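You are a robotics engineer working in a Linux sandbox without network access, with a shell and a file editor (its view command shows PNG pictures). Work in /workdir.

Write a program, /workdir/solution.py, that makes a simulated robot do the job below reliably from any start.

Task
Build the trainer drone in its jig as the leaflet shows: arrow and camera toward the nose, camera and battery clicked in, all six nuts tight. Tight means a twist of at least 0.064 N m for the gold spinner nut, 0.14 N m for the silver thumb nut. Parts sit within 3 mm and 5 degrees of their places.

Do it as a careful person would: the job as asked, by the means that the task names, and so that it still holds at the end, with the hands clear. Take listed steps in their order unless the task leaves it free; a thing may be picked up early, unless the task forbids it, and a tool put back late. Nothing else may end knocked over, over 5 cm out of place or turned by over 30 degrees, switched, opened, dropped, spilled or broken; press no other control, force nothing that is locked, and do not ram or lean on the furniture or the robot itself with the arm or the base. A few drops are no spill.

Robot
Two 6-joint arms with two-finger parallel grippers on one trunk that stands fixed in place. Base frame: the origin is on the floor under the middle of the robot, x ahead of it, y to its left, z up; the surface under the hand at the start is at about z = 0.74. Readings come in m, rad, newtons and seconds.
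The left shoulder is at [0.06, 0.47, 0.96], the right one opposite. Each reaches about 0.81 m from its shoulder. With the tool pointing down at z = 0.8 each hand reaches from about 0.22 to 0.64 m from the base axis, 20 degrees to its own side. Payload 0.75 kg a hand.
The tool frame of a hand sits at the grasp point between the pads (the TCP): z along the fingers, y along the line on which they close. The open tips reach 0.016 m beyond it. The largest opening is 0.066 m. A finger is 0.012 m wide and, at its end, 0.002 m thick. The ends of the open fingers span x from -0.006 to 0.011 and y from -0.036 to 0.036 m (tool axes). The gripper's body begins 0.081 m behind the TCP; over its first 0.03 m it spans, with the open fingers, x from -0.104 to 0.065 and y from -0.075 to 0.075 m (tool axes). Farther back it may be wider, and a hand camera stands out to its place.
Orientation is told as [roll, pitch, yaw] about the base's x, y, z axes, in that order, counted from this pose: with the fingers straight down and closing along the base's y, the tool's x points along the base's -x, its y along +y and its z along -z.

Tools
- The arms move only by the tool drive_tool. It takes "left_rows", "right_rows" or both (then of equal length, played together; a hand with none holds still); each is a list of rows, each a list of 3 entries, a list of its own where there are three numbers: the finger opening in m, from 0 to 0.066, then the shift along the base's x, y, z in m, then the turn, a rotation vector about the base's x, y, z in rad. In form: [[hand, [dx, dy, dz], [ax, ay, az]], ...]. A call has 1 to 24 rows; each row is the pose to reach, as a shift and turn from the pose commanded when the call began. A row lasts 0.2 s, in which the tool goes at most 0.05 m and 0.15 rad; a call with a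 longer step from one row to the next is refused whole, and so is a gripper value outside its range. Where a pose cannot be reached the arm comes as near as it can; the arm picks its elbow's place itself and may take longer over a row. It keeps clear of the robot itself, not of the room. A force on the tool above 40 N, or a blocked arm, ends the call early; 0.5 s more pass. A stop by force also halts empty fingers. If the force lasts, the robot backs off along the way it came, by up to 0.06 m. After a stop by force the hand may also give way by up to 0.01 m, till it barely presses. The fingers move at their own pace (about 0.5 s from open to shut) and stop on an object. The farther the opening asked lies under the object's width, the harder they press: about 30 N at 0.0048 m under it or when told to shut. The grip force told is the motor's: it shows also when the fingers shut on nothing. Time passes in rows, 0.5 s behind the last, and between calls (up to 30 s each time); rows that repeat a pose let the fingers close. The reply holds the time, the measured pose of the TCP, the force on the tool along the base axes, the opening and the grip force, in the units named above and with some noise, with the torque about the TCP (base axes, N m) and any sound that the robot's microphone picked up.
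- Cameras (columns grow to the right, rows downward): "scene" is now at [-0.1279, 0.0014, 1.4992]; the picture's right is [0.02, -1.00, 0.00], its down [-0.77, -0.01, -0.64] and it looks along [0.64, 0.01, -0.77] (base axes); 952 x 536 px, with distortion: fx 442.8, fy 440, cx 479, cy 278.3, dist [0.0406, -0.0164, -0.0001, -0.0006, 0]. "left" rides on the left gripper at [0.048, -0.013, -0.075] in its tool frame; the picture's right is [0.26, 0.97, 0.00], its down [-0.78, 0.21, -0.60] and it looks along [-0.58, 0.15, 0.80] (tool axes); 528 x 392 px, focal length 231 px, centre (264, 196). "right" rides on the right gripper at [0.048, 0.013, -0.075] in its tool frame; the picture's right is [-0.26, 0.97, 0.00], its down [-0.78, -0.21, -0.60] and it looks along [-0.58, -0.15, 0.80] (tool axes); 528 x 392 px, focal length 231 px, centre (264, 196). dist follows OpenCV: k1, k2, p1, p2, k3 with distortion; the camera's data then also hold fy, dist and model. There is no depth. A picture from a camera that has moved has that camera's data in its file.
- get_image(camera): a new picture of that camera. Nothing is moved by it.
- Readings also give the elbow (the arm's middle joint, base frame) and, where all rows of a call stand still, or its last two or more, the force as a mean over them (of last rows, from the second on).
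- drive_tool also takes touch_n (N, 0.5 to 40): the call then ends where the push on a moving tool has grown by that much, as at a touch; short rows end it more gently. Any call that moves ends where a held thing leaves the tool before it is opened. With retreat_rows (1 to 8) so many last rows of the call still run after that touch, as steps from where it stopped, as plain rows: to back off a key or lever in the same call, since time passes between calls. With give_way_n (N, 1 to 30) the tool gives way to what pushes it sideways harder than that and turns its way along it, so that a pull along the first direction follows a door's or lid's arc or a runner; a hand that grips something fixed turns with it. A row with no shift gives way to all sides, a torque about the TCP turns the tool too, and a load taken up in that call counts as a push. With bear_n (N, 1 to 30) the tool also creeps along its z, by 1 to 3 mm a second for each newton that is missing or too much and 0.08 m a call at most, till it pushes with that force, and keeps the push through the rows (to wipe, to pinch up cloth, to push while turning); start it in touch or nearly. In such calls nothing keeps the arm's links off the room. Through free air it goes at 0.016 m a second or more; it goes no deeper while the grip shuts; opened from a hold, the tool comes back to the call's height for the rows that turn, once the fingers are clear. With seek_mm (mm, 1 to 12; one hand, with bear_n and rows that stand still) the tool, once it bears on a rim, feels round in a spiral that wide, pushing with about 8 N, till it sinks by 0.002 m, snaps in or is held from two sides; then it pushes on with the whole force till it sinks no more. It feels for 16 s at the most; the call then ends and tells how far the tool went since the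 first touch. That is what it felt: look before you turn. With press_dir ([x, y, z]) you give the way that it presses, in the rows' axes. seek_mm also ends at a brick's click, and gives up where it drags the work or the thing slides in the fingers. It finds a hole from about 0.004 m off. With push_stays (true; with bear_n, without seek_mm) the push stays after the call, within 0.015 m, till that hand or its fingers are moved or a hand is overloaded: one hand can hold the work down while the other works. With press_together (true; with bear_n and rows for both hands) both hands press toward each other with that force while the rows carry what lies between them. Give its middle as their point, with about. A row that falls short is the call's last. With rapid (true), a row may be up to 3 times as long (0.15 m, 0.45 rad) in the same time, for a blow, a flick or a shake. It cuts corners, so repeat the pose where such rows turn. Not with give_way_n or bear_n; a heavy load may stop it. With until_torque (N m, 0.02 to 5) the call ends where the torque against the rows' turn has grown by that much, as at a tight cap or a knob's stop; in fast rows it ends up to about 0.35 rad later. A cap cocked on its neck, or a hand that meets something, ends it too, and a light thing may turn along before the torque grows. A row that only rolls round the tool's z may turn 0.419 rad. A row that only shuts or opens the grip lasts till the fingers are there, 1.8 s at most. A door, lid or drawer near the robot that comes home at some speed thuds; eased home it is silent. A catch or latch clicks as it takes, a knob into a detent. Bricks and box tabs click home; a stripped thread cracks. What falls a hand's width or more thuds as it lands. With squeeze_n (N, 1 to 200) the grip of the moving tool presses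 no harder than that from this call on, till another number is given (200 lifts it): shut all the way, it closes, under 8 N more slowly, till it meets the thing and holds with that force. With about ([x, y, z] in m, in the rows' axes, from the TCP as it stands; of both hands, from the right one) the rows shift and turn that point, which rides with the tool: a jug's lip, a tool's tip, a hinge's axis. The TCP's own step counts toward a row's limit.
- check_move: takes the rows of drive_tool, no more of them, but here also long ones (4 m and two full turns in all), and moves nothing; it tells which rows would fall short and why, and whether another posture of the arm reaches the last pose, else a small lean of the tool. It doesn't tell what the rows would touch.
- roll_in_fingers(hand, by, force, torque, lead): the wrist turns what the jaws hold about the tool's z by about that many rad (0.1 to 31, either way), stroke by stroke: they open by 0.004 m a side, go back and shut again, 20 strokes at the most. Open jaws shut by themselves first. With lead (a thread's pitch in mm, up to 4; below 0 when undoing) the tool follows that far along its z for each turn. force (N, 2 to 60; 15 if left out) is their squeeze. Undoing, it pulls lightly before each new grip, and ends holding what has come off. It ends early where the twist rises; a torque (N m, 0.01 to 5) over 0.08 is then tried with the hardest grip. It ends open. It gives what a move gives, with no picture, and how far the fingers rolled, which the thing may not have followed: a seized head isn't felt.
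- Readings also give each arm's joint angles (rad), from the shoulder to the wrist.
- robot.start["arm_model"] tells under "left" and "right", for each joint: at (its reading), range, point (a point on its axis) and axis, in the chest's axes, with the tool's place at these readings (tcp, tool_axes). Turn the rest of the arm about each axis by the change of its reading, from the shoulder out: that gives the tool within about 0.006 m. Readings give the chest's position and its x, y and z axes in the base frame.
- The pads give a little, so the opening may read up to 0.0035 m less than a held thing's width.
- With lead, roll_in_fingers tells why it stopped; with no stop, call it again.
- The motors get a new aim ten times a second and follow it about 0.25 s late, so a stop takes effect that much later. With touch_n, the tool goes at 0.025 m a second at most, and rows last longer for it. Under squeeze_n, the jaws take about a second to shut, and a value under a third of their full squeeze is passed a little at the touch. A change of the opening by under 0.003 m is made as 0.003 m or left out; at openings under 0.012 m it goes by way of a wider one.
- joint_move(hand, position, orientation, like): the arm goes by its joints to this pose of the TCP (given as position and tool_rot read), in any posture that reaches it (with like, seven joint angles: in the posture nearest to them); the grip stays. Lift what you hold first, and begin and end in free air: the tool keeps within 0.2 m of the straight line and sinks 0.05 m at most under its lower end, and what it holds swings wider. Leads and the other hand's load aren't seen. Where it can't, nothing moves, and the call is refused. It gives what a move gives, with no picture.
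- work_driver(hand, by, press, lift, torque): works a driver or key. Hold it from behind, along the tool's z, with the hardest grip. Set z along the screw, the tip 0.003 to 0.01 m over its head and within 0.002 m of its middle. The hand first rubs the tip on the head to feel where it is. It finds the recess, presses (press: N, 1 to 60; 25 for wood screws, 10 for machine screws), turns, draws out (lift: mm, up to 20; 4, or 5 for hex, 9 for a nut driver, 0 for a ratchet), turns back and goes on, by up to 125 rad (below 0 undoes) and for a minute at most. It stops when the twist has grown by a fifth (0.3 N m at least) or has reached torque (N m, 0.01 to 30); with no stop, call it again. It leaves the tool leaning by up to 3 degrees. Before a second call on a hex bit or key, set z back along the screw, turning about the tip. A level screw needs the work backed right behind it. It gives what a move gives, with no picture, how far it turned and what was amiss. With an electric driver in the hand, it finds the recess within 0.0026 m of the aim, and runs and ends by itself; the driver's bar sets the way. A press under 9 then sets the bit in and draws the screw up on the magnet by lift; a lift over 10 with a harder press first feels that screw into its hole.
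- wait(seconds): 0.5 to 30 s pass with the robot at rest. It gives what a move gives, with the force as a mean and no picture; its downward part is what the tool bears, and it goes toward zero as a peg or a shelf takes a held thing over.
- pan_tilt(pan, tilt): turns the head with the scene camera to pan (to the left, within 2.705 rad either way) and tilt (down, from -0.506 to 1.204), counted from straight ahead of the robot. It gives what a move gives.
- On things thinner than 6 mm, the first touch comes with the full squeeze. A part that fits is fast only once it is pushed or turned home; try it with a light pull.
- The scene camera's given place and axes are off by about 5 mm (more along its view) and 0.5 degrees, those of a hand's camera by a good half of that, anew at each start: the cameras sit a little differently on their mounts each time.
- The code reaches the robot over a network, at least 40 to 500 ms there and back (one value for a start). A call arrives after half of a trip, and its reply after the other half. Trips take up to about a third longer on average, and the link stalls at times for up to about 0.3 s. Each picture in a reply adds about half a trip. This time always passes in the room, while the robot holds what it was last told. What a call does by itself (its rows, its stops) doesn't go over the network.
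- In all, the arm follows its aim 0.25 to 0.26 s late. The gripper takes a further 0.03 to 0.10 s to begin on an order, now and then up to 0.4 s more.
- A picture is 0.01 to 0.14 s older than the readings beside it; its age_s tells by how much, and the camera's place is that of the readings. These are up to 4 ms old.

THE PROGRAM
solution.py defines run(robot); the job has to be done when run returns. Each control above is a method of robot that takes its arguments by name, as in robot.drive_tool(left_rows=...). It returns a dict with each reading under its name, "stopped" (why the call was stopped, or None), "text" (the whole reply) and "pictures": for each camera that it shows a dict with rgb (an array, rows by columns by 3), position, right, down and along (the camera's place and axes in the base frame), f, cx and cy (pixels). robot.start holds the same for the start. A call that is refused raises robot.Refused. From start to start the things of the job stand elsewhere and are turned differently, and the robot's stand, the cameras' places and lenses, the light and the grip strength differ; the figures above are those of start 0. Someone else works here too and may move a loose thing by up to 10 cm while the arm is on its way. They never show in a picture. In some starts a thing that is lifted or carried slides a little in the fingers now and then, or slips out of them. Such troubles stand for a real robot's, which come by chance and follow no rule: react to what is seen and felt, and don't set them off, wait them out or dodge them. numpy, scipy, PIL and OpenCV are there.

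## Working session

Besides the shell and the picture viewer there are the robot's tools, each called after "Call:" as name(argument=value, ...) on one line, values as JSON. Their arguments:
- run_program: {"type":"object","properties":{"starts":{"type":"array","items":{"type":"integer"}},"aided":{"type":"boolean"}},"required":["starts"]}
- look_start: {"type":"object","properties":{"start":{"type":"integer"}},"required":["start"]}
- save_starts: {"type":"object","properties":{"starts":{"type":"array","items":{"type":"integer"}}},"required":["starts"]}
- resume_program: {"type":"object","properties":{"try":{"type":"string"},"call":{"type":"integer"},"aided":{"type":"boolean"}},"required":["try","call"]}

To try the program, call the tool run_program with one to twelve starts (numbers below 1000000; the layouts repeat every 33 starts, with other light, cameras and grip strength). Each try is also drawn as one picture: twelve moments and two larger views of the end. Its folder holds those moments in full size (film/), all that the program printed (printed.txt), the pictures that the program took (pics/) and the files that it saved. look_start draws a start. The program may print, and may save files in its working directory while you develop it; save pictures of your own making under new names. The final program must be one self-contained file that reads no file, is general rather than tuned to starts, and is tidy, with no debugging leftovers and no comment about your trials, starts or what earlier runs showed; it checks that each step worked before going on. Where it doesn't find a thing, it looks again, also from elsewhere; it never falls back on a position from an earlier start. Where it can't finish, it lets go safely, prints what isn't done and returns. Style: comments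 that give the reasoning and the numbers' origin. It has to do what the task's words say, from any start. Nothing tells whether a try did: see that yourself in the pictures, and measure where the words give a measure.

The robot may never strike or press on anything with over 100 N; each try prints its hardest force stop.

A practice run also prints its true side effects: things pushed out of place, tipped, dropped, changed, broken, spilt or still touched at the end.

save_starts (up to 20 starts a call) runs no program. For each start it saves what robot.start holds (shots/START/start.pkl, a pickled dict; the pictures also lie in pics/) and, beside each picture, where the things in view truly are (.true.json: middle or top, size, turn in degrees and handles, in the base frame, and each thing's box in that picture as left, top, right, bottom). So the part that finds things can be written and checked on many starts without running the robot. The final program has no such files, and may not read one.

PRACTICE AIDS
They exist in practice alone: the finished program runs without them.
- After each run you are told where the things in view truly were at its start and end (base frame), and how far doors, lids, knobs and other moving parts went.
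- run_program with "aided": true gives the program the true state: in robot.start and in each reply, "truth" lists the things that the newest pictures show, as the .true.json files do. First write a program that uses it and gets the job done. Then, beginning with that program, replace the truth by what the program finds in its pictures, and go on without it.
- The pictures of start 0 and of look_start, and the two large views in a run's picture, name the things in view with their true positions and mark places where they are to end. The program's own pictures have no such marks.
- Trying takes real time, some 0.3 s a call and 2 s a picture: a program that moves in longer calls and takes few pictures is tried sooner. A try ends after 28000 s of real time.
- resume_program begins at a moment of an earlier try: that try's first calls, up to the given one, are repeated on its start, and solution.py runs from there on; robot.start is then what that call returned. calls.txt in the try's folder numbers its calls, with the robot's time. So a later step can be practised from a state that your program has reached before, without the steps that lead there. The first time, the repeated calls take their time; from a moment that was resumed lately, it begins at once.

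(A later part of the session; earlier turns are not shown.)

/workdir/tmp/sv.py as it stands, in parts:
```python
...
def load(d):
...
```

```bash
cd /workdir; cat dev/bench.py dev/plan.py
```

```text
from calib import *
#--


class Part:
    def __init__(self, kind, T, match=1.0):
        self.kind, self.T, self.match = kind, T, match

    @property
    def body(self):
        return self.kind.shape, self.T

    @property
    def middle(self):
        return apply(self.T, self.kind.shape.middle)

    @property
    def foot(self):
        """How high its lowest corner is above the table."""
        return apply(self.T, np.vstack([self.kind.shape.a, self.kind.shape.b]))[:, 2].min() - TABLE

    def sunk_in(self, other, depth):
        """The share of this part that lies deeper than depth in another."""
        if norm(self.middle - other.middle) > self.kind.shape.radius + other.kind.shape.radius:
            return 0.0
        return (other.kind.shape.distance(apply(inv(other.T) @ self.T, self.kind.shape.core)) < -depth).mean()

    def clashes(self, other):
        """Whether two sightings take up the same room, so that one of them is false."""
        if other.kind not in KIT or self.kind not in KIT:
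            return self.sunk_in(other, 1.5 * MM) > 0.4
        twins = self.kind is other.kind and norm(self.middle - other.middle) < 0.3 * self.kind.shape.radius
        return twins or max(self.sunk_in(other, -1.5 * MM), other.sunk_in(self, -1.5 * MM)) > 0.3


def nearby(parts, point, radius):
    return [part.body for part in parts if norm(part.middle - point) < radius + part.kind.shape.radius]


def best_views(views, kind, T, count):
    """The views that show most of a part, and largest."""
    points, middle = apply(T, kind.shape.core), apply(T, kind.shape.middle)
    worth = np.array([v.shows(v.pixels(points)).mean() ** 2 * v.f / norm(v.eye - middle) for v in views])
    return [views[i] for i in np.argsort(-worth)[:count] if worth[i] > 0.35 * worth.max()]


def slid(T, kind, view, lift):
    """A pose moved along a view's line of sight, so that it lies higher by lift and looks much the same."""
    ray = view.eye - apply(T, kind.shape.middle)
    return shifted(T, ray * lift / ray[2])


def leeway(kind, raised=False):
    """How far a lying part may be from a guess: flat on the table, unless it may lie on other things."""
    return np.array([0.01, 0.01, 0.008, 0.12, 0.12, 0.2]) if kind.slants or raised else FLAT


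def agreement(views, kind, T, others):
    """How well a pose matches in each view, allowing for the millimetre or two by which the views disagree."""
    fits = [fit([view], kind.shape, T, others, [0.0015] * 3 + [0.02] * 3, (3, 2), 150) for view in views]
    return sum(match * length for _, match, length in fits) / max(1e-6, sum(length for _, _, length in fits))


def look_for(kind, views, turns, near, span, others, lifts=(0,)):
    """The best fit of a kind that lies within span of a sighting, and higher than that by one of the lifts."""
    views = best_views(views, kind, near, 3)
    middle = apply(near, kind.shape.middle)
    patch = views[0].cropped(middle, span + 1.2 * kind.shape.radius) if views else None
    if patch is None:
        return Part(kind, near, 0.0)
    finder, sd = Finder(patch), leeway(kind, len(lifts) > 1)
    lift = middle[2] - apply(kind.resting(near[:3, :3]), kind.shape.middle)[2]
    guesses = [guess for R in turns for guess in finder.guesses(kind, R, middle[:2], span + 0.8 * kind.shape.radius, 4, lift)]
    guesses = [near] + [T for _, T in sorted(guesses, key=lambda guess: -guess[0])
                        if norm(apply(T, kind.shape.middle) - middle) < 1.5 * span + 0.3 * kind.shape.radius][:4]
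    fits = sorted((fit(views[:1], kind.shape, T, others, sd, (5, 2), 150) for T in guesses), key=lambda x: -x[1])
    found = []
    for T, match, _ in fits[:3]:
        if match > 0.85 * fits[0][1] and all(gap(T, part.T)[1] > 0.3 for part in found):
            T = max((fit(views, kind.shape, slid(T, kind, views[0], dz), others, sd, (6, 3), 100) for dz in lifts),
                    key=lambda x: x[1])[0]
            found.append(Part(kind, T, agreement(views, kind, T, others)))
    return max(found, key=lambda part: part.match, default=Part(kind, near, 0.0))


def recognise(kind, wanted, finder, views, turns, centre, span, known, log=None):
    """Spots parts of a kind in one picture, checks them in the others, and returns the best that are new."""
    parts = [part for part in known if part.kind in KIT]
    fixtures = [part for part in known if part.kind not in KIT]
    apart = 0.5 if kind.shape.radius > 0.05 else 9
    guesses = sorted((guess for R in turns for guess in finder.guesses(kind, R, centre, span, 4 * wanted + 2, apart=apart)),
                     key=lambda guess: -guess[0])
    sightings = []
    for _, T in guesses[:4 * wanted + 4]:
        T, match, _ = fit([finder.view], kind.shape, T, nearby(parts, T[:3, 3], 0.1), leeway(kind), (4, 2), 150)
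        if match > 0.3 and not any(Part(kind, T).clashes(other) for other in parts):
            sightings.append(Part(kind, T, match))
    tried, checked, found = [], [], []
    for seen in sorted(sightings, key=lambda part: -part.match):
        sure = sum(part.match > kind.sure + 0.05 for part in checked) >= wanted
        if sure or len(tried) > 2 * wanted or any(seen.clashes(other) for other in tried + checked):
            continue
        lifts = (0, 0.007, 0.014, 0.021) if kind.slants else (0, 0.008) if any(
            seen.sunk_in(other, -0.01) > 0 for other in fixtures) else (0,)
        part = look_for(kind, views, turns, seen.T, 0.015, nearby(parts, seen.middle, 0.1), lifts)
        if log is not None: log.append((seen, part))
        tried.append(seen)
        rivals = [other for other in checked if part.clashes(other)]
        if (part.foot > -(8 if kind.slants else 4) * MM and all(part.match > other.match for other in rivals)
                and not any(part.clashes(other) for other in known)):
            checked = [other for other in checked if other not in rivals] + [part]
    return sorted((part for part in checked if part.match > kind.sure), key=lambda part: -part.match)[:wanted]


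def scene_view(robot):
    picture = robot.get_image(camera='scene')['pictures']['scene']
    return View(picture, table_colour(View(picture, 1.0)))


def spot(kind, view, centre, span, sd):
    """The best fit of a large thing in one picture."""
    fits = [fit([view], kind.shape, T, [], sd, (12, 6, 3, 2)) for _, T in Finder(view).guesses(kind, UPRIGHT[0], centre, span, 5)]
    T, match, _ = max(fits, key=lambda x: x[1], default=(None, 0, 0))
    return Part(kind, T, match) if match > kind.sure else None


class Bench:
    """What is known of the things on the bench."""

    def __init__(self, robot):
        self.robot, self.hands = robot, [Hand(robot, side) for side in SHOULDER]
        self.fixtures, self.loose, self.built = [], [], []

    @property
    def things(self):
        return self.fixtures + self.built + self.loose

    def missing(self, kind):
        return KIT.get(kind, 1) - sum(part.kind is kind for part in self.things)

    def set_up(self):
        """Finds the jig and the leaflet, and calibrates both arms and the scene camera on the jig."""
        for hand in self.hands:
            hand.sync(park(hand))
        for pan, tilt in ((0, 0.9), (0.15, 1.0), (-0.15, 0.8)):
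            self.robot.pan_tilt(pan=pan, tilt=tilt)
            scene = scene_view(self.robot)
            seen = spot(JIG, scene, (0.45, 0), (0.3, 0.45), FLAT)
            if seen:
                break
        else:
            raise Trouble('the jig is not to be seen')
        self.jig, _ = calibrate(self.hands, seen.T)
        self.scene_error = self.jig @ inv(seen.T)
        scene.T = self.scene_error @ scene.T
        leaflet = spot(LEAFLET, scene, (0.8, 0), (0.25, 0.6), [0.03, 0.03, 0.003, 0.01, 0.03, 0.1])
        self.fixtures = [Part(JIG, self.jig)] + [leaflet] * bool(leaflet)

    def sweep(self, hand, stagger=0.0):
        """Pictures from 0.27 m of all of the bench that a hand reaches."""
        s, shots = MIRROR[hand.side], []
        hand.opening = WIDEST
        for x, y in [(x, 0.36) for x in np.arange(0.27, 0.73, 0.09)] + [(0.66, 0.05), (0.38, 0.05), (0.28, 0.05)]:
            q = outlook(hand, np.array([x + stagger, -s * (y + stagger), TABLE]), 0.27, tool_turn(0.2 * s, 0), (264, 70), TABLE + 0.14)
            if q is not None:
                hand.follow(hand.swing(q))
                shots.append(hand.look())
        hand.follow(hand.swing(park(hand)))
        return shots

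    def take_stock(self, kinds, pictures, shots, centre, span):
        """Looks through pictures for the missing parts of some kinds, as they usually lie and then as if fallen."""
        for fallen in (False, True):
            for picture in pictures:
                finder = None
                for kind in kinds:
                    turns = kind.falls if fallen else kind.rests
                    if self.missing(kind) > 0 and turns:
                        finder = finder or Finder(picture)
                        finder.explained = picture.mask([p.body for p in self.things if p.kind in KIT or p.kind is LEAFLET])
                        found = recognise(kind, self.missing(kind), finder, shots, turns, centre, span, self.things)
                        (self.loose if kind in KIT else self.fixtures).extend(found)

    def survey(self, stagger=0.0):
        shots = [shot for hand in self.hands for shot in self.sweep(hand, stagger)]
        scene = scene_view(self.robot)
        scene.T = self.scene_error @ scene.T
        self.take_stock(list(KIT) + [RACK, PEG_BOARD], [scene] + shots, shots, (0.52, 0), (0.32, 0.72))
from bench import *
#--
# The point of the pads that is set on a hold: 3 mm up from the fingertips, in the middle of their width.
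PAD = np.array([3.0, 0, 13.0]) * MM
HOVER = 0.05
# The jig is screwed to the bench this far behind its front edge. Before that edge stands the robot's own deck.
BENCH_FRONT = 0.243
OWN_DECK = Shape([box(0, 195, -800, 800, 700, 840, BLACK)]), np.eye(4)


def skin(low, high, spacing):
    """Points all over the sides and the first end of a four-sided loft."""
    low, high = np.array(low, float), np.array(high, float)
    u, v, w = (np.linspace(0, 1, int(length / spacing) + 2) for length in (
        norm(high[1] - high[0]), norm(high[3] - high[0]), norm(high[0] - low[0])))
    u, v, w = (x.reshape(-1, 1) for x in np.meshgrid(u, v, w))
    c = low[:, None] * (1 - w) + high[:, None] * w
    points = (c[0] * (1 - u) + c[1] * u) * (1 - v) + (c[3] * (1 - u) + c[2] * u) * v
    return points[((u % 1 == 0) | (v % 1 == 0) | (w == 0)).ravel()] * MM


def hand_points():
    """Points on the hand in the tool's frame, and with which finger each moves (1, -1, or 0 for none).

    The blocks are the rail, the unused camera, the wrist and the hand's camera, each grown by 3 mm.
    """
    rings = [[(x0, y0, z), (x1, y0, z), (x1, y1, z), (x0, y1, z)] for z, x0, x1, y0, y1 in FINGER_SECTIONS]
    finger = np.vstack([skin(a, b, spacing) for a, b, spacing in zip(rings, rings[1:], (4.5, 7, 9, 10))])
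    blocks = np.vstack([skin(*([(x0, -y, z), (x1, -y, z), (x1, y, z), (x0, y, z)] for z in (z0, z1)), spacing)
                        for x0, x1, y, z0, z1, spacing in ((-40, 28, 78, -72, -108, 9), (-107, -52, 24, -78, -133, 9),
                                                           (-38, 38, 33, -108, -200, 20), (34, 62, 26, -61, -89, 9))])
    sides = np.r_[np.ones(len(finger)), -np.ones(len(finger)), np.zeros(len(blocks))]
    return np.vstack([finger, finger * (1, -1, 1), blocks]).astype(np.float32), sides.astype(np.float32)


HAND, FINGER_SIDE = hand_points()
CORNERS = np.unique((HAND @ np.array([(x, y, z) for x in (-2, -1, -0.3, 0.3, 1, 2) for y in (-0.3, 0.3) for z in (1,)]).T).argmax(0))


def hand_at(tools, openings, some=slice(None)):
    """The hand's points for a stack of tool poses."""
    tools = np.asarray(tools, np.float32)
    spread = np.multiply.outer(np.broadcast_to(openings, len(tools)) / 2, FINGER_SIDE[some]).astype(np.float32)
    return HAND[some] @ tools[:, :3, :3].transpose(0, 2, 1) + tools[:, None, :3, 3] + spread[..., None] * tools[:, None, :3, 1]


class Room:
    """A map of how high things stand on the bench, in cells of 1 mm. Hands come and go from above."""

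    CORNER, CELLS = np.array([0.1, -0.8]), np.array([950, 1600])

    def __init__(self, bodies):
        self.maps = {0: np.full(self.CELLS, TABLE, np.float32)}
        for shape, T in bodies + [OWN_DECK]:
            for (low, high, _, _), normals, offsets in zip(shape.solids, shape.normals, shape.offsets):
                corners = apply(T, np.vstack([low, high]))
                cells = np.rint((corners[:, :2] - self.CORNER) / MM).astype(np.int32)
                (i0, j0), (i1, j1) = np.clip([cells.min(0), cells.max(0) + 1], 0, self.CELLS)
                if i0 == i1 or j0 == j1:
                    continue
                inside = np.zeros((i1 - i0, j1 - j0), np.uint8)
                cv2.fillConvexPoly(inside, cv2.convexHull((cells - (i0, j0))[:, ::-1].astype(np.int32)), 1)
                x, y = np.ogrid[i0:i1, j0:j1]
                x, y, top = x * MM + self.CORNER[0] - T[0, 3], y * MM + self.CORNER[1] - T[1, 3], corners[:, 2].max()
                for n, offset in zip(normals @ T[:3, :3].T, offsets):
                    if n[2] > 0.2:
                        top = np.minimum(top, T[2, 3] + (offset - n[0] * x - n[1] * y) / n[2])
                patch = self.maps[0][i0:i1, j0:j1]
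                np.maximum(patch, top * inside, out=patch)

    def headroom(self, points, margin):
        """The least height of each set of points above all that lies within margin (mm) of them."""
        if margin not in self.maps:
            self.maps[margin] = cv2.dilate(self.maps[0], cv2.getStructuringElement(cv2.MORPH_ELLIPSE, (2 * margin + 1,) * 2))
        i, j = (np.clip((points[..., k] - np.float32(self.CORNER[k] - MM / 2)) * np.float32(1 / MM), 0, self.CELLS[k] - 1)
                .astype(np.int32) for k in (0, 1))
        return (points[..., 2] - self.maps[margin][i, j]).min(-1)


class Grips:
    """All ways to hold a kind: the tool's poses in the part's frame, turned round each hold's closing axis."""

    def __init__(self, kind):
        rows = []
        for centre, axis, width, cost in kind.holds:
            ahead = -UP if abs(axis[2]) < 0.5 else np.array([1.0, 0, 0])
            for angle in np.radians(np.arange(-180, 180, 6)):
                z = rot(axis * angle) @ ahead
                R = np.column_stack([np.cross(axis, z), axis, z])
                if any((lie @ z)[2] < -0.45 for lie in kind.rests + kind.falls if abs(lie[2] @ axis) < 0.5) or z[2] < -0.45:
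                    rows.append((pose(R, centre - R @ PAD), centre, width, cost))
        T, centre, width, cost = (np.array(column) for column in zip(*rows))
        # The open fingers and the rest of the hand have to keep off the part itself.
        free = np.ones(len(T), bool)
        for first in range(0, len(T), 100):
            points = hand_at(T[first:first + 100], width[first:first + 100] + 6 * MM)
            for ball, normals, offsets in zip(kind.shape.balls, kind.shape.normals, kind.shape.offsets):
                grip, point = np.nonzero(((points - ball[:3].astype(np.float32)) ** 2).sum(-1) < (ball[3] + MM) ** 2)
                free[first + grip[(points[grip, point] @ normals.T - offsets).max(1) < 0.3 * MM]] = False
        self.T, self.centre, self.width, self.cost = T[free], centre[free], width[free], cost[free]


GRIPS = {}


def grips_of(kind):
    if kind not in GRIPS:
        GRIPS[kind] = Grips(kind)
    return GRIPS[kind]


def strain(hand, tools):
    """A cost for how near each pose takes the arm to its limits; infinite beyond them."""
    q = hand.joints_for(tools)
    slack = np.minimum(q - LOWEST, HIGHEST - q) / (0.2, 0.08, 0.35, 0.3, 0.3, 0.15)
    return np.where(reachable(q), (np.maximum(0, 1 - slack) ** 2).sum(-1), np.inf)


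def ease(hand, kind, T, exact=False):
    """The cost of each grip on a part at pose T, the things round it aside.

    Where the place has to be exact, it also counts how flat the camera looks at it.
    """
    grips = grips_of(kind)
    tools = T @ grips.T
    cost = np.full(len(tools), np.inf)
    k = np.flatnonzero((tools[:, 2, 2] < -0.5) & (abs(tools[:, 2, 1]) < 0.6) & ((grips.cost < ROUGH) | (not exact)))
    k = k[hand_at(tools[k], grips.width[k], CORNERS)[..., 2].min(1, initial=9) > TABLE - 0.5 * MM]
    tools = tools[k]
    above = tools + np.outer(np.r_[UP, 0], [0, 0, 0, HOVER])
    flat = 1 - unit(tools[:, :3, :3] @ (hand.mount[:3, 3] - PAD))[:, 2]
    cost[k] = (grips.cost[k] / 2 + np.maximum(strain(hand, tools), strain(hand, above))
               + 1.5 * (1 + tools[:, 2, 2]) + (1.5 if exact else 0.5) * flat)
    return cost


def crowding(room, tools, width):
    """A cost for how near the hand, its fingers open by 4 mm a side or shut, comes to things; infinite if it touches."""
    cost = np.zeros(len(tools))
    for first in range(0, len(tools), 100):
        k = slice(first, first + 100)
        points = np.hstack([hand_at(tools[k], width[k] + 8 * MM), hand_at(tools[k], width[k], slice(0, 2 * (FINGER_SIDE > 0).sum(), 2))])
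        cost[k] = sum(price * (room.headroom(points, margin) < -0.5 * MM) for margin, price in ((3, 1.0), (6, 0.4), (10, 0.15)))
        cost[k][room.headroom(points, 1) < -0.5 * MM] = np.inf
    return cost


def cheapest(kind, cost, places, batch=60, most=900):
    """The grip that costs least once the crowding at some places, each a room and the part's pose in it, is added."""
    grips, best, pick = grips_of(kind), np.inf, None
    order = np.argsort(cost)[:most]
    order = order[np.isfinite(cost[order])]
    for first in range(0, len(order), batch):
        k = order[first:first + batch]
        total = cost[k]
        for room, T in places:
            k, total = k[total < best], total[total < best]
            total = total + crowding(room, T @ grips.T[k], grips.width[k])
        if len(k) and total.min() < best:
            best, pick = total.min(), k[total.argmin()]
    return best, pick


class Move:
    """One carry: a hand takes a part with a grip and sets it down at a pose."""

    def __init__(self, cost, hand, grip, goal, final):
        self.cost, self.hand, self.grip, self.goal, self.final = cost, hand, grip, goal, final


def direct(hands, part, seats, room, penalty):
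    """The best way to take a part straight to one of its seats."""
    moves = []
    for hand in hands:
        take = ease(hand, part.kind, part.T) + penalty
        for seat in seats:
            cost, grip = cheapest(part.kind, take + ease(hand, part.kind, seat, True), [(room, part.T), (room, seat)])
            moves.append(Move(cost, hand, grip, seat, True))
    return min(moves, key=lambda move: move.cost)


def resting_places(kind, room, jig, count=10):
    """Free spots of the bench, spread out and as near as may be to where both hands reach, each with a cost."""
    spots = np.stack(np.meshgrid(np.arange(0.26, 0.62, 0.01), np.arange(-0.45, 0.451, 0.01)), -1).reshape(-1, 2)
    far = np.max([norm(spots - shoulder[:2]) for shoulder in SHOULDER.values()], 0)
    outline = np.vstack([kind.shape.a[::len(kind.shape.a) // 40 + 1], kind.shape.core])
    places = []
    for R in kind.rests:
        yaws = np.radians(np.arange(0, 360 // (kind.fold or 1), 30 if kind.fold < 2 else 15))
        lying = np.array([kind.resting(rot_z(yaw) @ R) for yaw in (yaws if kind.fold or R[2, 2] < 0.9 else [0])])
        free, roomy = np.zeros((2, len(spots), len(lying)), bool)
        for k, T in enumerate(lying):
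            points = (apply(T, outline) * (1, 1, 0) + np.pad(spots, ((0, 0), (0, 1)), constant_values=TABLE)[:, None])
            feet = apply(T, kind.shape.a)
            front = spots[:, 0] + feet[feet[:, 2] < TABLE + 0.5 * MM, 0].min()
            free[:, k] = (room.headroom(points, 6) > -0.5 * MM) & (front > jig[0, 3] - BENCH_FRONT + 0.025)
            roomy[:, k] = room.headroom(points, 20) > -0.5 * MM
        worth = np.where(free.any(1), 0.3 * free.mean(1) + 0.2 * (free & roomy).mean(1) - 3 * far, -np.inf)
        for _ in range(count):
            i = worth.argmax()
            places += [(shifted(T, (*spots[i], 0)), 0.3 * ~ok) for T, ok in zip(lying[free[i]], roomy[i][free[i]])]
            worth[norm(spots - spots[i]) < 0.055] = -np.inf
    return places


def by_relay(hands, part, seats, room, jig, penalty):
    """The best first carry of a way that sets the part down on the bench and takes it up anew.

    Where one such stop is not enough, it is the carry that brings the part nearest to being taken on.
    """
    kind, ways = part.kind, []
    take = {hand: ease(hand, kind, part.T) + penalty for hand in hands}
    give = {(hand, i): ease(hand, kind, seat, True) for hand in hands for i, seat in enumerate(seats)}
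    grips = grips_of(kind)
    for table, poses in ((take, [part.T] * len(hands)), (give, seats * len(hands))):
        for cost, T in zip(table.values(), poses):
            k = np.flatnonzero(np.isfinite(cost))
            cost[k] += crowding(room, T @ grips.T[k], grips.width[k])
    give = {hand: np.min([cost for (h, _), cost in give.items() if h is hand], 0) for hand in hands}
    onward = min(hands, key=lambda hand: give[hand].min())
    for T, tight in resting_places(kind, room, jig):
        here = {hand: ease(hand, kind, T) for hand in hands}
        first, second = (min(((table[hand] + here[hand]).min(), k) for k, hand in enumerate(hands)) for table in (take, give))
        stuck = 8 + 5 * norm(T[:2, 3] - SHOULDER[onward.side][:2]) + 2 * (T[2, 2] < 0.9)
        ways.append((first[0] + min(second[0], stuck) + tight, tight, stuck, T, here))
    best = Move(np.inf, None, None, None, False)
    for bound, tight, stuck, T, here in sorted(ways, key=lambda way: way[0]):
        if bound >= best.cost - 0.1:
            break
        onward_cost = min(min(cheapest(kind, give[hand] + here[hand], [(room, T)], most=120)[0] for hand in hands), stuck)
        for hand in hands:
            cost, grip = cheapest(kind, take[hand] + here[hand], [(room, T)], most=120)
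            if cost + onward_cost + tight < best.cost:
                best = Move(cost + onward_cost + tight, hand, grip, T, False)
    return best


def next_move(hands, part, seats, room, jig, penalty=0.0):
    """A stop on the way costs time and adds a chance of dropping the part, which is worth about 1.5."""
    straight = direct(hands, part, seats, room, penalty)
    if straight.cost < 3.0:
        return straight
    stop = by_relay(hands, part, seats, room, jig, penalty)
    return straight if straight.cost < stop.cost + 1.5 else stop


def seats_in(jig):
    """The leaflet's steps in their order, each a kind and where it goes. The jig's x runs to the tail."""
    def at(x, y, z, degrees=0):
        return jig @ pose(rot_z(math.radians(degrees)), np.array([x, y, z]) * MM)

    arms, clamp = DECK + PLATE, DECK + PLATE + BAR
    tray, prop = clamp + TUBE, arms + MOTOR
    motors = {d: MOTOR_X * rot_z(math.radians(d))[:2, 0] for d in (45, -45, 135, -135)}
    return ([(BOTTOM, at(0, 0, DECK))]
            + [(GREY_ARM if abs(d) < 90 else RED_ARM, at(0, 0, arms, d)) for d in motors]
            + [(CLAMP_PLATE, at(0, 0, clamp)), (CAMERA, at(SOCKET_X, 0, arms)), (BOARD, at(0, 0, clamp + 2)), (TRAY, at(0, 0, tray))]
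            + [(THUMB_NUT, at(x, 0, tray + PLATE)) for x in (STUD_X, -STUD_X)] + [(BATTERY, at(0, 0, tray + PLATE))]
            + [(BLUE_PROP if d in (45, -135) else WHITE_PROP, at(*xy, prop)) for d, xy in motors.items()]
            + [(SPINNER, at(*xy, prop + HUB)) for xy in motors.values()])


def alike(kind, seat):
    """All poses in which a part does as well as in a seat. A propeller or a nut may be turned anyhow."""
    count = {0: 1, 3: 8}.get(kind.fold, kind.fold)
    return [seat @ pose(rot_z(2 * math.pi * k / (count * (3 if kind.fold == 3 else 1)))) for k in range(count)]
```

```bash
cd /workdir; cat solution.py dev/x2.py dev/dbg.py tmp/sv.py tmp/t29.py tmp/t30.py tmp/mont.py; ls runs; ls start0/pics
```

```text
import sys;sys.path.insert(0,'/workdir/dev')
import contextlib,time,x2
def run(robot):
  t=time.time()
  with contextlib.redirect_stdout(open('out.txt','w')): x2.run(robot)
  print('real',time.time()-t,time.process_time())
from calib import *
import pickle,time
np.set_printoptions(precision=4,suppress=True,linewidth=200)
def run(robot):
    hands=[Hand(robot,s) for s in('left','right')];D=dict(shots=[],truth=[]);tag=['jig']
    def look(h):
        o=robot.get_image(camera=h.side);p=o['pictures'][h.side];D['shots'].append((h.side,p,h.width,tag[0]));D['truth'].append(o.get('truth'));return Shot(h,p)
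    Hand.look=look
    for h in hands: h.sync(park(h))
    robot.pan_tilt(pan=0,tilt=0.9)
    o=robot.get_image(camera='scene');p=o['pictures']['scene'];D['scene']=p;D['truth0']=o.get('truth')
    v=View(p,1.0);v=View(p,table_colour(v))
    jig0=max((fit([v],JIG.shape,T,[],FLAT) for sc,T in Finder(v).guesses(JIG,np.eye(3),(0.45,0),(0.3,0.45),4)),key=lambda x:x[1])[0]
    try:
      jig,shots=calibrate(hands,jig0);tag[0]='survey'
      print('jig',jig[:2,3],yaw_of(jig),jig0[:2,3],len(fit_arms.res[0]),fit_arms.res.std(1).ravel().round(2))
      for h in hands:
        s=MIRROR[h.side];print(h.errors*1e3)
        for x,y in [(0.25,.36),(0.34,.36),(.43,.36),(.52,.36),(.61,.36),(.71,.36),(.68,.05),(.36,.05),(.27,.05)]:
            q=outlook(h,np.array([x,-s*y,TABLE]),0.27,tool_turn(0.2*s,0),(264,70),TABLE+.12)
            if q is None: print('skip',x,y);continue
            h.follow(h.swing(q));h.look()
        h.follow(h.swing(park(h)))
      D['cal']={h.side:(h.errors,h.mount,h.told_mount,h.white,h.trim) for h in hands};D['jig']=jig;D['jig0']=jig0
      o=robot.get_image(camera='scene');D['scene2']=o['pictures']['scene'];D['truth2']=o.get('truth')
    finally: pickle.dump(D,open('d.pkl','wb'))
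from view import *
import pickle,sys,glob
sys.path.insert(0,'/workdir/tmp')
from mont import mont
np.set_printoptions(precision=4,suppress=True,linewidth=200)
def draw(view,bodies,sc=2,crop=None,others=[],label='',pad=12):
    im=np.clip(view.image[...,::-1]*165,0,255).astype(np.uint8)
    O=[Outline(view,s,T,[b for b in bodies if b[1] is not T]+others,1500) for s,T in bodies]
    if crop=='auto':
        uv=np.vstack([o.uv for o in O]+[np.zeros((0,2))])
        crop=None if len(uv)==0 else np.r_[np.maximum(uv.min(0)-pad,0),np.minimum(uv.max(0)+pad,view.size)].astype(int)
    if crop is None: crop=(0,0,*view.size)
    if sc>20: sc=sc/max(crop[2]-crop[0],crop[3]-crop[1])
    im=cv2.resize(im[crop[1]:crop[3],crop[0]:crop[2]],None,fx=sc,fy=sc,interpolation=cv2.INTER_CUBIC)
    for o,col in zip(O,[(0,255,0),(255,0,255),(255,255,0),(0,255,255)]*9):
        for u in o.uv:
            u=np.rint((u-crop[:2]+0.5)*sc-0.5).astype(int)
            if 0<=u[0]<im.shape[1] and 0<=u[1]<im.shape[0]: im[u[1],u[0]]=col; im[u[1],u[0]-1]=col if sc>3 else im[u[1],u[0]-1]
    cv2.putText(im,str(label),(3,12),0,0.4,(0,0,255),1)
    return im
def loadpics(run):
    return [l for l in pickle.load(open(glob.glob(f'/workdir/runs/{run}*')[0]+'/log.pkl','rb')) if l[1].startswith('pic')]
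def finger_cover(L,h):
    a=np.max([l[2]['rgb'].max(2) for l in L if l[0]==h],0);m=(np.percentile([l[2]['rgb'].max(2) for l in L if l[0]==h],80,axis=0)<75).astype(np.uint8)
    m=cv2.morphologyEx(m,cv2.MORPH_CLOSE,np.ones((9,9)));return cv2.dilate(m,np.ones((7,7)))
def align(v,S,T,others=[],rng=24,st=6,top=6,sd=[.01,.01,.01,.08,.08,.08],rolls=(-0.05,0,0.05)):
    """coarse: turn about the camera to maximise paint likeness"""
    o=Outline(v,S,T,others,400);P=apply(T,o.points);res=[]
    for r in rolls:
      for du in range(-rng,rng+1,st):
        for dv in range(-rng,rng+1,st):
            R=rot(v.T[:3,:3]@[dv/v.f,du/v.f,r]);uv=v.pixels((P-v.eye)@R.T+v.eye)
            c=v.colours(np.stack([uv-2*o.across,uv+2*o.across]));k=(o.paints!=UNKNOWN)
            w=1+3*(SCATTER[o.paints]>0.2)+2*(LIGHT[o.paints]<0.5)
            res.append(((likeness(c,o.paints)*w*k).sum(),turned(T,R,v.eye)))
    res.sort(key=lambda x:-x[0])
    out=[fit([v],S,t,others,sd,(8,5,3,2)) for _,t in res[:top]]
    return max(out,key=lambda x:x[1])
def bundle(build,p,free,views,Ts,iters=6,reach=(4,3,2,2,2,2),prior=3.0,others=None,ties=None):
    p=dict(p);p0=dict(p);Ts=list(Ts);n=len(free)
    for it in range(iters):
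        S=Shape(build(p));D=[Shape(build({**p,k:p[k]+0.01})) for k in free]
        H=np.eye(n)/prior**2;g=np.array([p0[k]-p[k] for k in free])/prior**2;keep=[];rs=[]
        for i,(v,T) in enumerate(zip(views,Ts)):
            o=Outline(v,S,T,others[i] if others else [],600);r=reach[min(it,len(reach)-1)];o.search(r)
            P=apply(T,o.points);sp=max(0.6,0.35*r);gap,tr=o.pull(P,sp);c=apply(T,S.middle);J=o.jacobian(P,c)
            Jp=np.array([((((d.a+0)[o.edge]*(1-o.share[:,None])+d.b[o.edge]*o.share[:,None])-o.points)@T[:3,:3].T*J[:,:3]).sum(1)/0.01 for d in D]).T
            w=tr*o.weight*min(1,o.step/6)/(0.7*sp)**2
            A=J.T@(J*w[:,None])+np.diag([1e4]*3+[1e2]*3);B=J.T@(Jp*w[:,None]);a=J.T@(gap*w)
            if ties is not None:
                Tm=ties if np.ndim(ties) else pose(rot_z(np.median([yaw_of(t@inv(Ts[0])) for t in Ts])+yaw_of(Ts[0])),[*np.median([t[:2,3] for t in Ts],0),ties]);K=np.diag(1/np.array([.0004]*3+[.004,.004,.004])**2);A=A+K;a=a+K@np.r_[apply(Tm,S.middle)-c,turn_of(Tm@inv(T))]
            Ai=np.linalg.inv(A)
            H+=Jp.T@(Jp*w[:,None])-B.T@Ai@B;g+=Jp.T@(gap*w)-B.T@Ai@a;keep.append((Ai,B,a,c));rs.append((tr@o.weight/o.weight.sum(),np.sqrt((gap**2*w).sum()/w.sum())))
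        d=np.linalg.solve(H,g)
        for k,x in zip(free,d): p[k]+=x
        for i,(Ai,B,a,c) in enumerate(keep):
            e=Ai@(a-B@d);Ts[i]=shifted(turned(Ts[i],rot(e[3:]),c),e[:3])
        S=Shape(build(p))
        if ties is None: Ts=[fit([v],S,T,others[i] if others else [],[.01]*3+[.1]*3,(2,))[0] for i,(v,T) in enumerate(zip(views,Ts))]
    sd=np.sqrt(np.diag(np.linalg.inv(H)))
    print(' '.join(f'{k}={p[k]:.2f}({s:.2f})' for k,s in zip(free,sd)));print('match',np.round(np.array(rs)[:,0],2),'rms',np.mean(rs,0)[1].round(2))
    return p,Ts
import sys;sys.path.insert(0,'dev')
from dbg import *;from calib import *
import json,time
NAMES={'yellow camera':'camera','silver thumb nut':'thumb nut','trainer battery':'battery'}
def truths(D):
    seen={}
    for l in D['truth']+[D['truth0'],D.get('truth2')]:
        for t in (l or []): seen[(t['name'],tuple(t['centre']))]=t
    return [(NAMES.get(n,n),np.array(c),t) for (n,c),t in seen.items()]
def load(d):
    D=pickle.load(open(d+'/d.pkl','rb'));s=int(d.split('start')[-1])%33
    class Rb: start=pickle.load(open(f'shots/{s}/start.pkl','rb'))
    H={h:Hand(Rb,h) for h in D['cal']};S=[]
    for h in H:
        off,H[h].mount,H[h].told_mount,H[h].white=D['cal'][h][:4];H[h].calibrate(np.r_[off,np.zeros(15-len(off))])
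    for h,p,w,tag in D['shots']: H[h].width=w;S.append(Shot(H[h],p));S[-1].tag=tag
    v=View(D['scene'],1.0);v=View(D['scene'],table_colour(v))
    if 'jig0' in D: v.T=D['jig']@inv(D['jig0'])@v.T
    return D,H,S,v
def mosaic(S,res=0.0012):
    g=np.stack([*np.meshgrid(np.arange(.72,-.72,-res),np.arange(.88,.15,-res))[::-1]],-1);g=np.dstack([g,np.full(g.shape[:2],.745)])
    im=np.zeros(g.shape,np.float32);best=np.full(g.shape[:2],9.)
    for v in S:
        uv=v.pixels(g);d=norm(g-v.eye);d=d*d/(v.eye[2]-.74);k=v.shows(uv)&(d<best);im[k]=v.colours(uv)[k];best[k]=d[k]
    return np.clip(im[...,::-1]*165,0,255).astype(np.uint8).copy(),best
if __name__=='__main__':
    D,H,S,v=load(sys.argv[1]);cv2.imwrite('tmp/m.png',mosaic([s for s in S if s.tag=='survey'])[0])
from sv import *;from bench import *
KINDS={k.name:k for k in list(KIT)+[JIG,RACK,PEG_BOARD,LEAFLET]}
def world(run):
  D,H,S,v=load(run);TR=truths(D);t=time.time()
  B=Bench.__new__(Bench);B.hands=list(H.values());B.jig=D['jig'];B.loose=[];B.built=[]
  B.fixtures=[Part(JIG,B.jig),spot(LEAFLET,v,(0.8,0),(0.25,0.6),[0.03,0.03,0.003,0.01,0.03,0.1])]
  S=[s for s in S if s.tag=='survey']
  B.take_stock(list(KIT)+[RACK,PEG_BOARD],[v]+S,S,(0.52,0),(0.32,0.72))
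  bad=[(p.kind.name,p.middle.round(3),round(p.match,2)) for p in B.loose if p.kind is not SPINNER and min(norm(p.middle-x) for nm,x,_ in TR if nm==p.kind.name)>(.035 if p.kind.fold==3 else .02)]
  print(run,round(time.time()-t),'missing',[k.name for k in KINDS.values() if B.missing(k)],'bad',bad,'gold',[round(float(p.match),2) for p in B.loose if p.kind is SPINNER])
  pickle.dump([(p.kind.name,p.T) for p in B.things],open(run+'/world.pkl','wb'))
if __name__=='__main__':
  for run in sys.argv[1:]: world(run)
import sys;sys.path.insert(0,'dev')
from plan import *
import pickle,time
np.set_printoptions(precision=3,suppress=True,linewidth=200)
KINDS={k.name:k for k in list(KIT)+[JIG,RACK,PEG_BOARD,LEAFLET]}
class Rb: start=pickle.load(open('shots/0/start.pkl','rb'))
hands=[Hand(Rb,s) for s in SHOULDER]
t=time.time();print(len(HAND),[len(grips_of(k).T) for k in KIT],time.time()-t)
def desc(m,p):
    G=grips_of(p.kind);o=f'{m.hand.side[0]}{m.cost:.1f}('
    for T in(p.T,m.goal): R=(T@G.T[m.grip])[:3,:3];o+=f'{math.degrees(math.asin(-R[2,0])):.0f} '
    return o[:-1]+')'
for run in sys.argv[1:]:
    W=[Part(KINDS[n],T) for n,T in pickle.load(open(run+'/world.pkl','rb'))];jig=W[0].T;loose=[p for p in W if p.kind in KIT];t=time.time();out=[]
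    bare=lambda P:((P[...,0]>jig[0,3]-.22)&(abs(P[...,1]-jig[1,3])<.6)).all(-1)
    for kind,seat in seats_in(jig):
        p=min((p for p in loose if p.kind is kind),key=lambda p:norm(p.middle-seat[:3,3]));loose.remove(p);room=Room([x.body for x in W if x is not p]);o=kind.name[:5]+':';p.T=shifted(p.T,UP*max(0,-p.foot))
        for k in range(4):
            m=next_move(hands,p,alike(kind,shifted(seat,UP*(.007 if kind.fold==0 else .004 if kind.fold==3 else 0))),room,jig)
            if not np.isfinite(m.cost): o+='FAIL';break
            o+=desc(m,p);p.T=m.goal
            if m.final: break
        else: o+='LOOP'
        p.T=seat;out.append(o if k>1 or 'FAIL' in o or m.cost>3 or 'pro' in kind.name else o[:5]+str(k))
    print(run,jig[:2,3],round(time.time()-t),' '.join(out))
import cv2,numpy as np,sys
def mont(files,out,cols=2,sc=1.0,crop=None):
    ims=[]
    for f in files:
        im=cv2.imread(f) if isinstance(f,str) else f
        if crop: im=im[crop[1]:crop[3],crop[0]:crop[2]]
        im=cv2.resize(im,None,fx=sc,fy=sc,interpolation=cv2.INTER_CUBIC if sc>=1 else cv2.INTER_AREA)
        if isinstance(f,str): cv2.putText(im,f.split('/')[-1][:-4],(5,15),0,0.5,(0,0,255),1)
        ims.append(im)
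    h=max(i.shape[0] for i in ims);w=max(i.shape[1] for i in ims)
    ims=[np.pad(i,((0,h-i.shape[0]),(0,w-i.shape[1]),(0,0))) for i in ims]
    while len(ims)%cols: ims.append(ims[0]*0)
    cv2.imwrite(out,np.vstack([np.hstack(ims[i:i+cols]) for i in range(0,len(ims),cols)]))
if __name__=='__main__':
    mont(sys.argv[3:],'tmp/m.png',int(sys.argv[1]),float(sys.argv[2]))
003_start0
004_start0
005_start0
006_start0
007_start0
007_start1
008_start0
009_start1
010_start0
010_start2
010_start3
010_start4
010_start5
010_start6
010_start7
010_start8
000_left.json
000_left.png
000_right.json
000_right.png
000_scene.json
000_scene.png
```

View /workdir/start0/pics/000_scene.png

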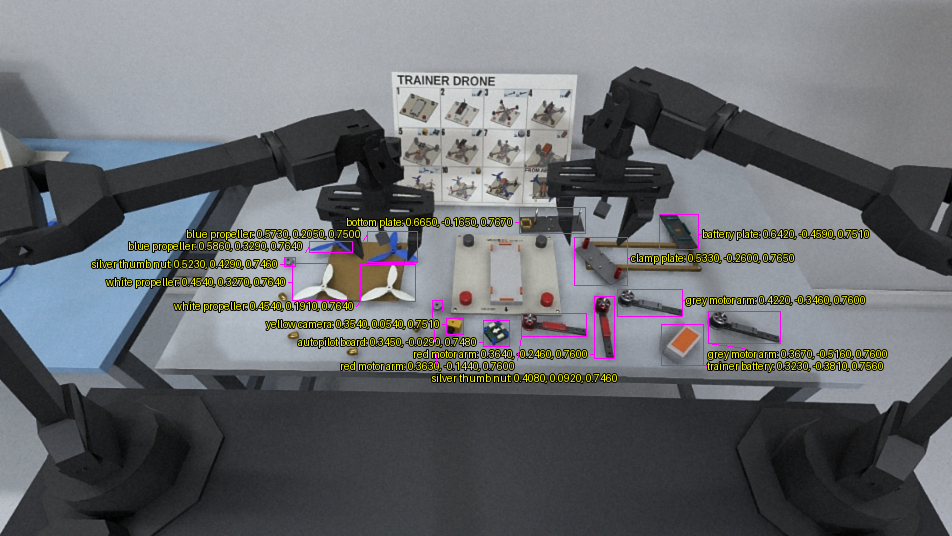

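```bash
cd /workdir; ls runs/010_start0 runs/010_start0/film; head -8 runs/010_start0/calls.txt | cut -c1-200; tail -3 runs/010_start0/calls.txt | cut -c1-200; cat runs/010_start0/printed.txt | cut -c1-600 | head -30; du -sh runs; df -h /workdir | tail -1; python -c "
import pickle;D=pickle.load(open('runs/010_start0/d.pkl','rb'));print(D['truth0'][:3])"
```

```text
runs/010_start0:
calls.txt
d.pkl
film
film.png
out.txt
pics
printed.txt
solution.py
world.pkl

runs/010_start0/film:
00_0s.png
01_11s.png
02_23s.png
03_36s.png
04_50s.png
05_68s.png
06_86s.png
07_97s.png
08_113s.png
09_128s.png
10_145s.png
11_146s.png
1 1.8 s joint_move
2 3.7 s joint_move
3 4.9 s pan_tilt
4 5.1 s get_image
5 10.6 s drive_tool
6 10.8 s get_image
7 14.3 s drive_tool
8 14.5 s get_image
71 139.8 s get_image
72 145.5 s drive_tool
73 145.6 s get_image
real 55.488935470581055 8.064477078
538M	runs
/dev/vda        252G  2.1G   80G   3% /
[{'name': 'bottom plate', 'centre': [0.665, -0.165, 0.767], 'size': [0.056, 0.152, 0.054], 'yaw': -176.0, 'tilt': 0, 'foot_top_z': [0.74, 0.794]}, {'name': 'red motor arm', 'centre': [0.364, -0.246, 0.76], 'size': [0.129, 0.031, 0.041], 'yaw': -1.0, 'tilt': 0, 'foot_top_z': [0.74, 0.781]}, {'name': 'red motor arm', 'centre': [0.363, -0.144, 0.76], 'size': [0.129, 0.031, 0.041], 'yaw': 82.0, 'tilt': 0, 'foot_top_z': [0.74, 0.781]}]
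```

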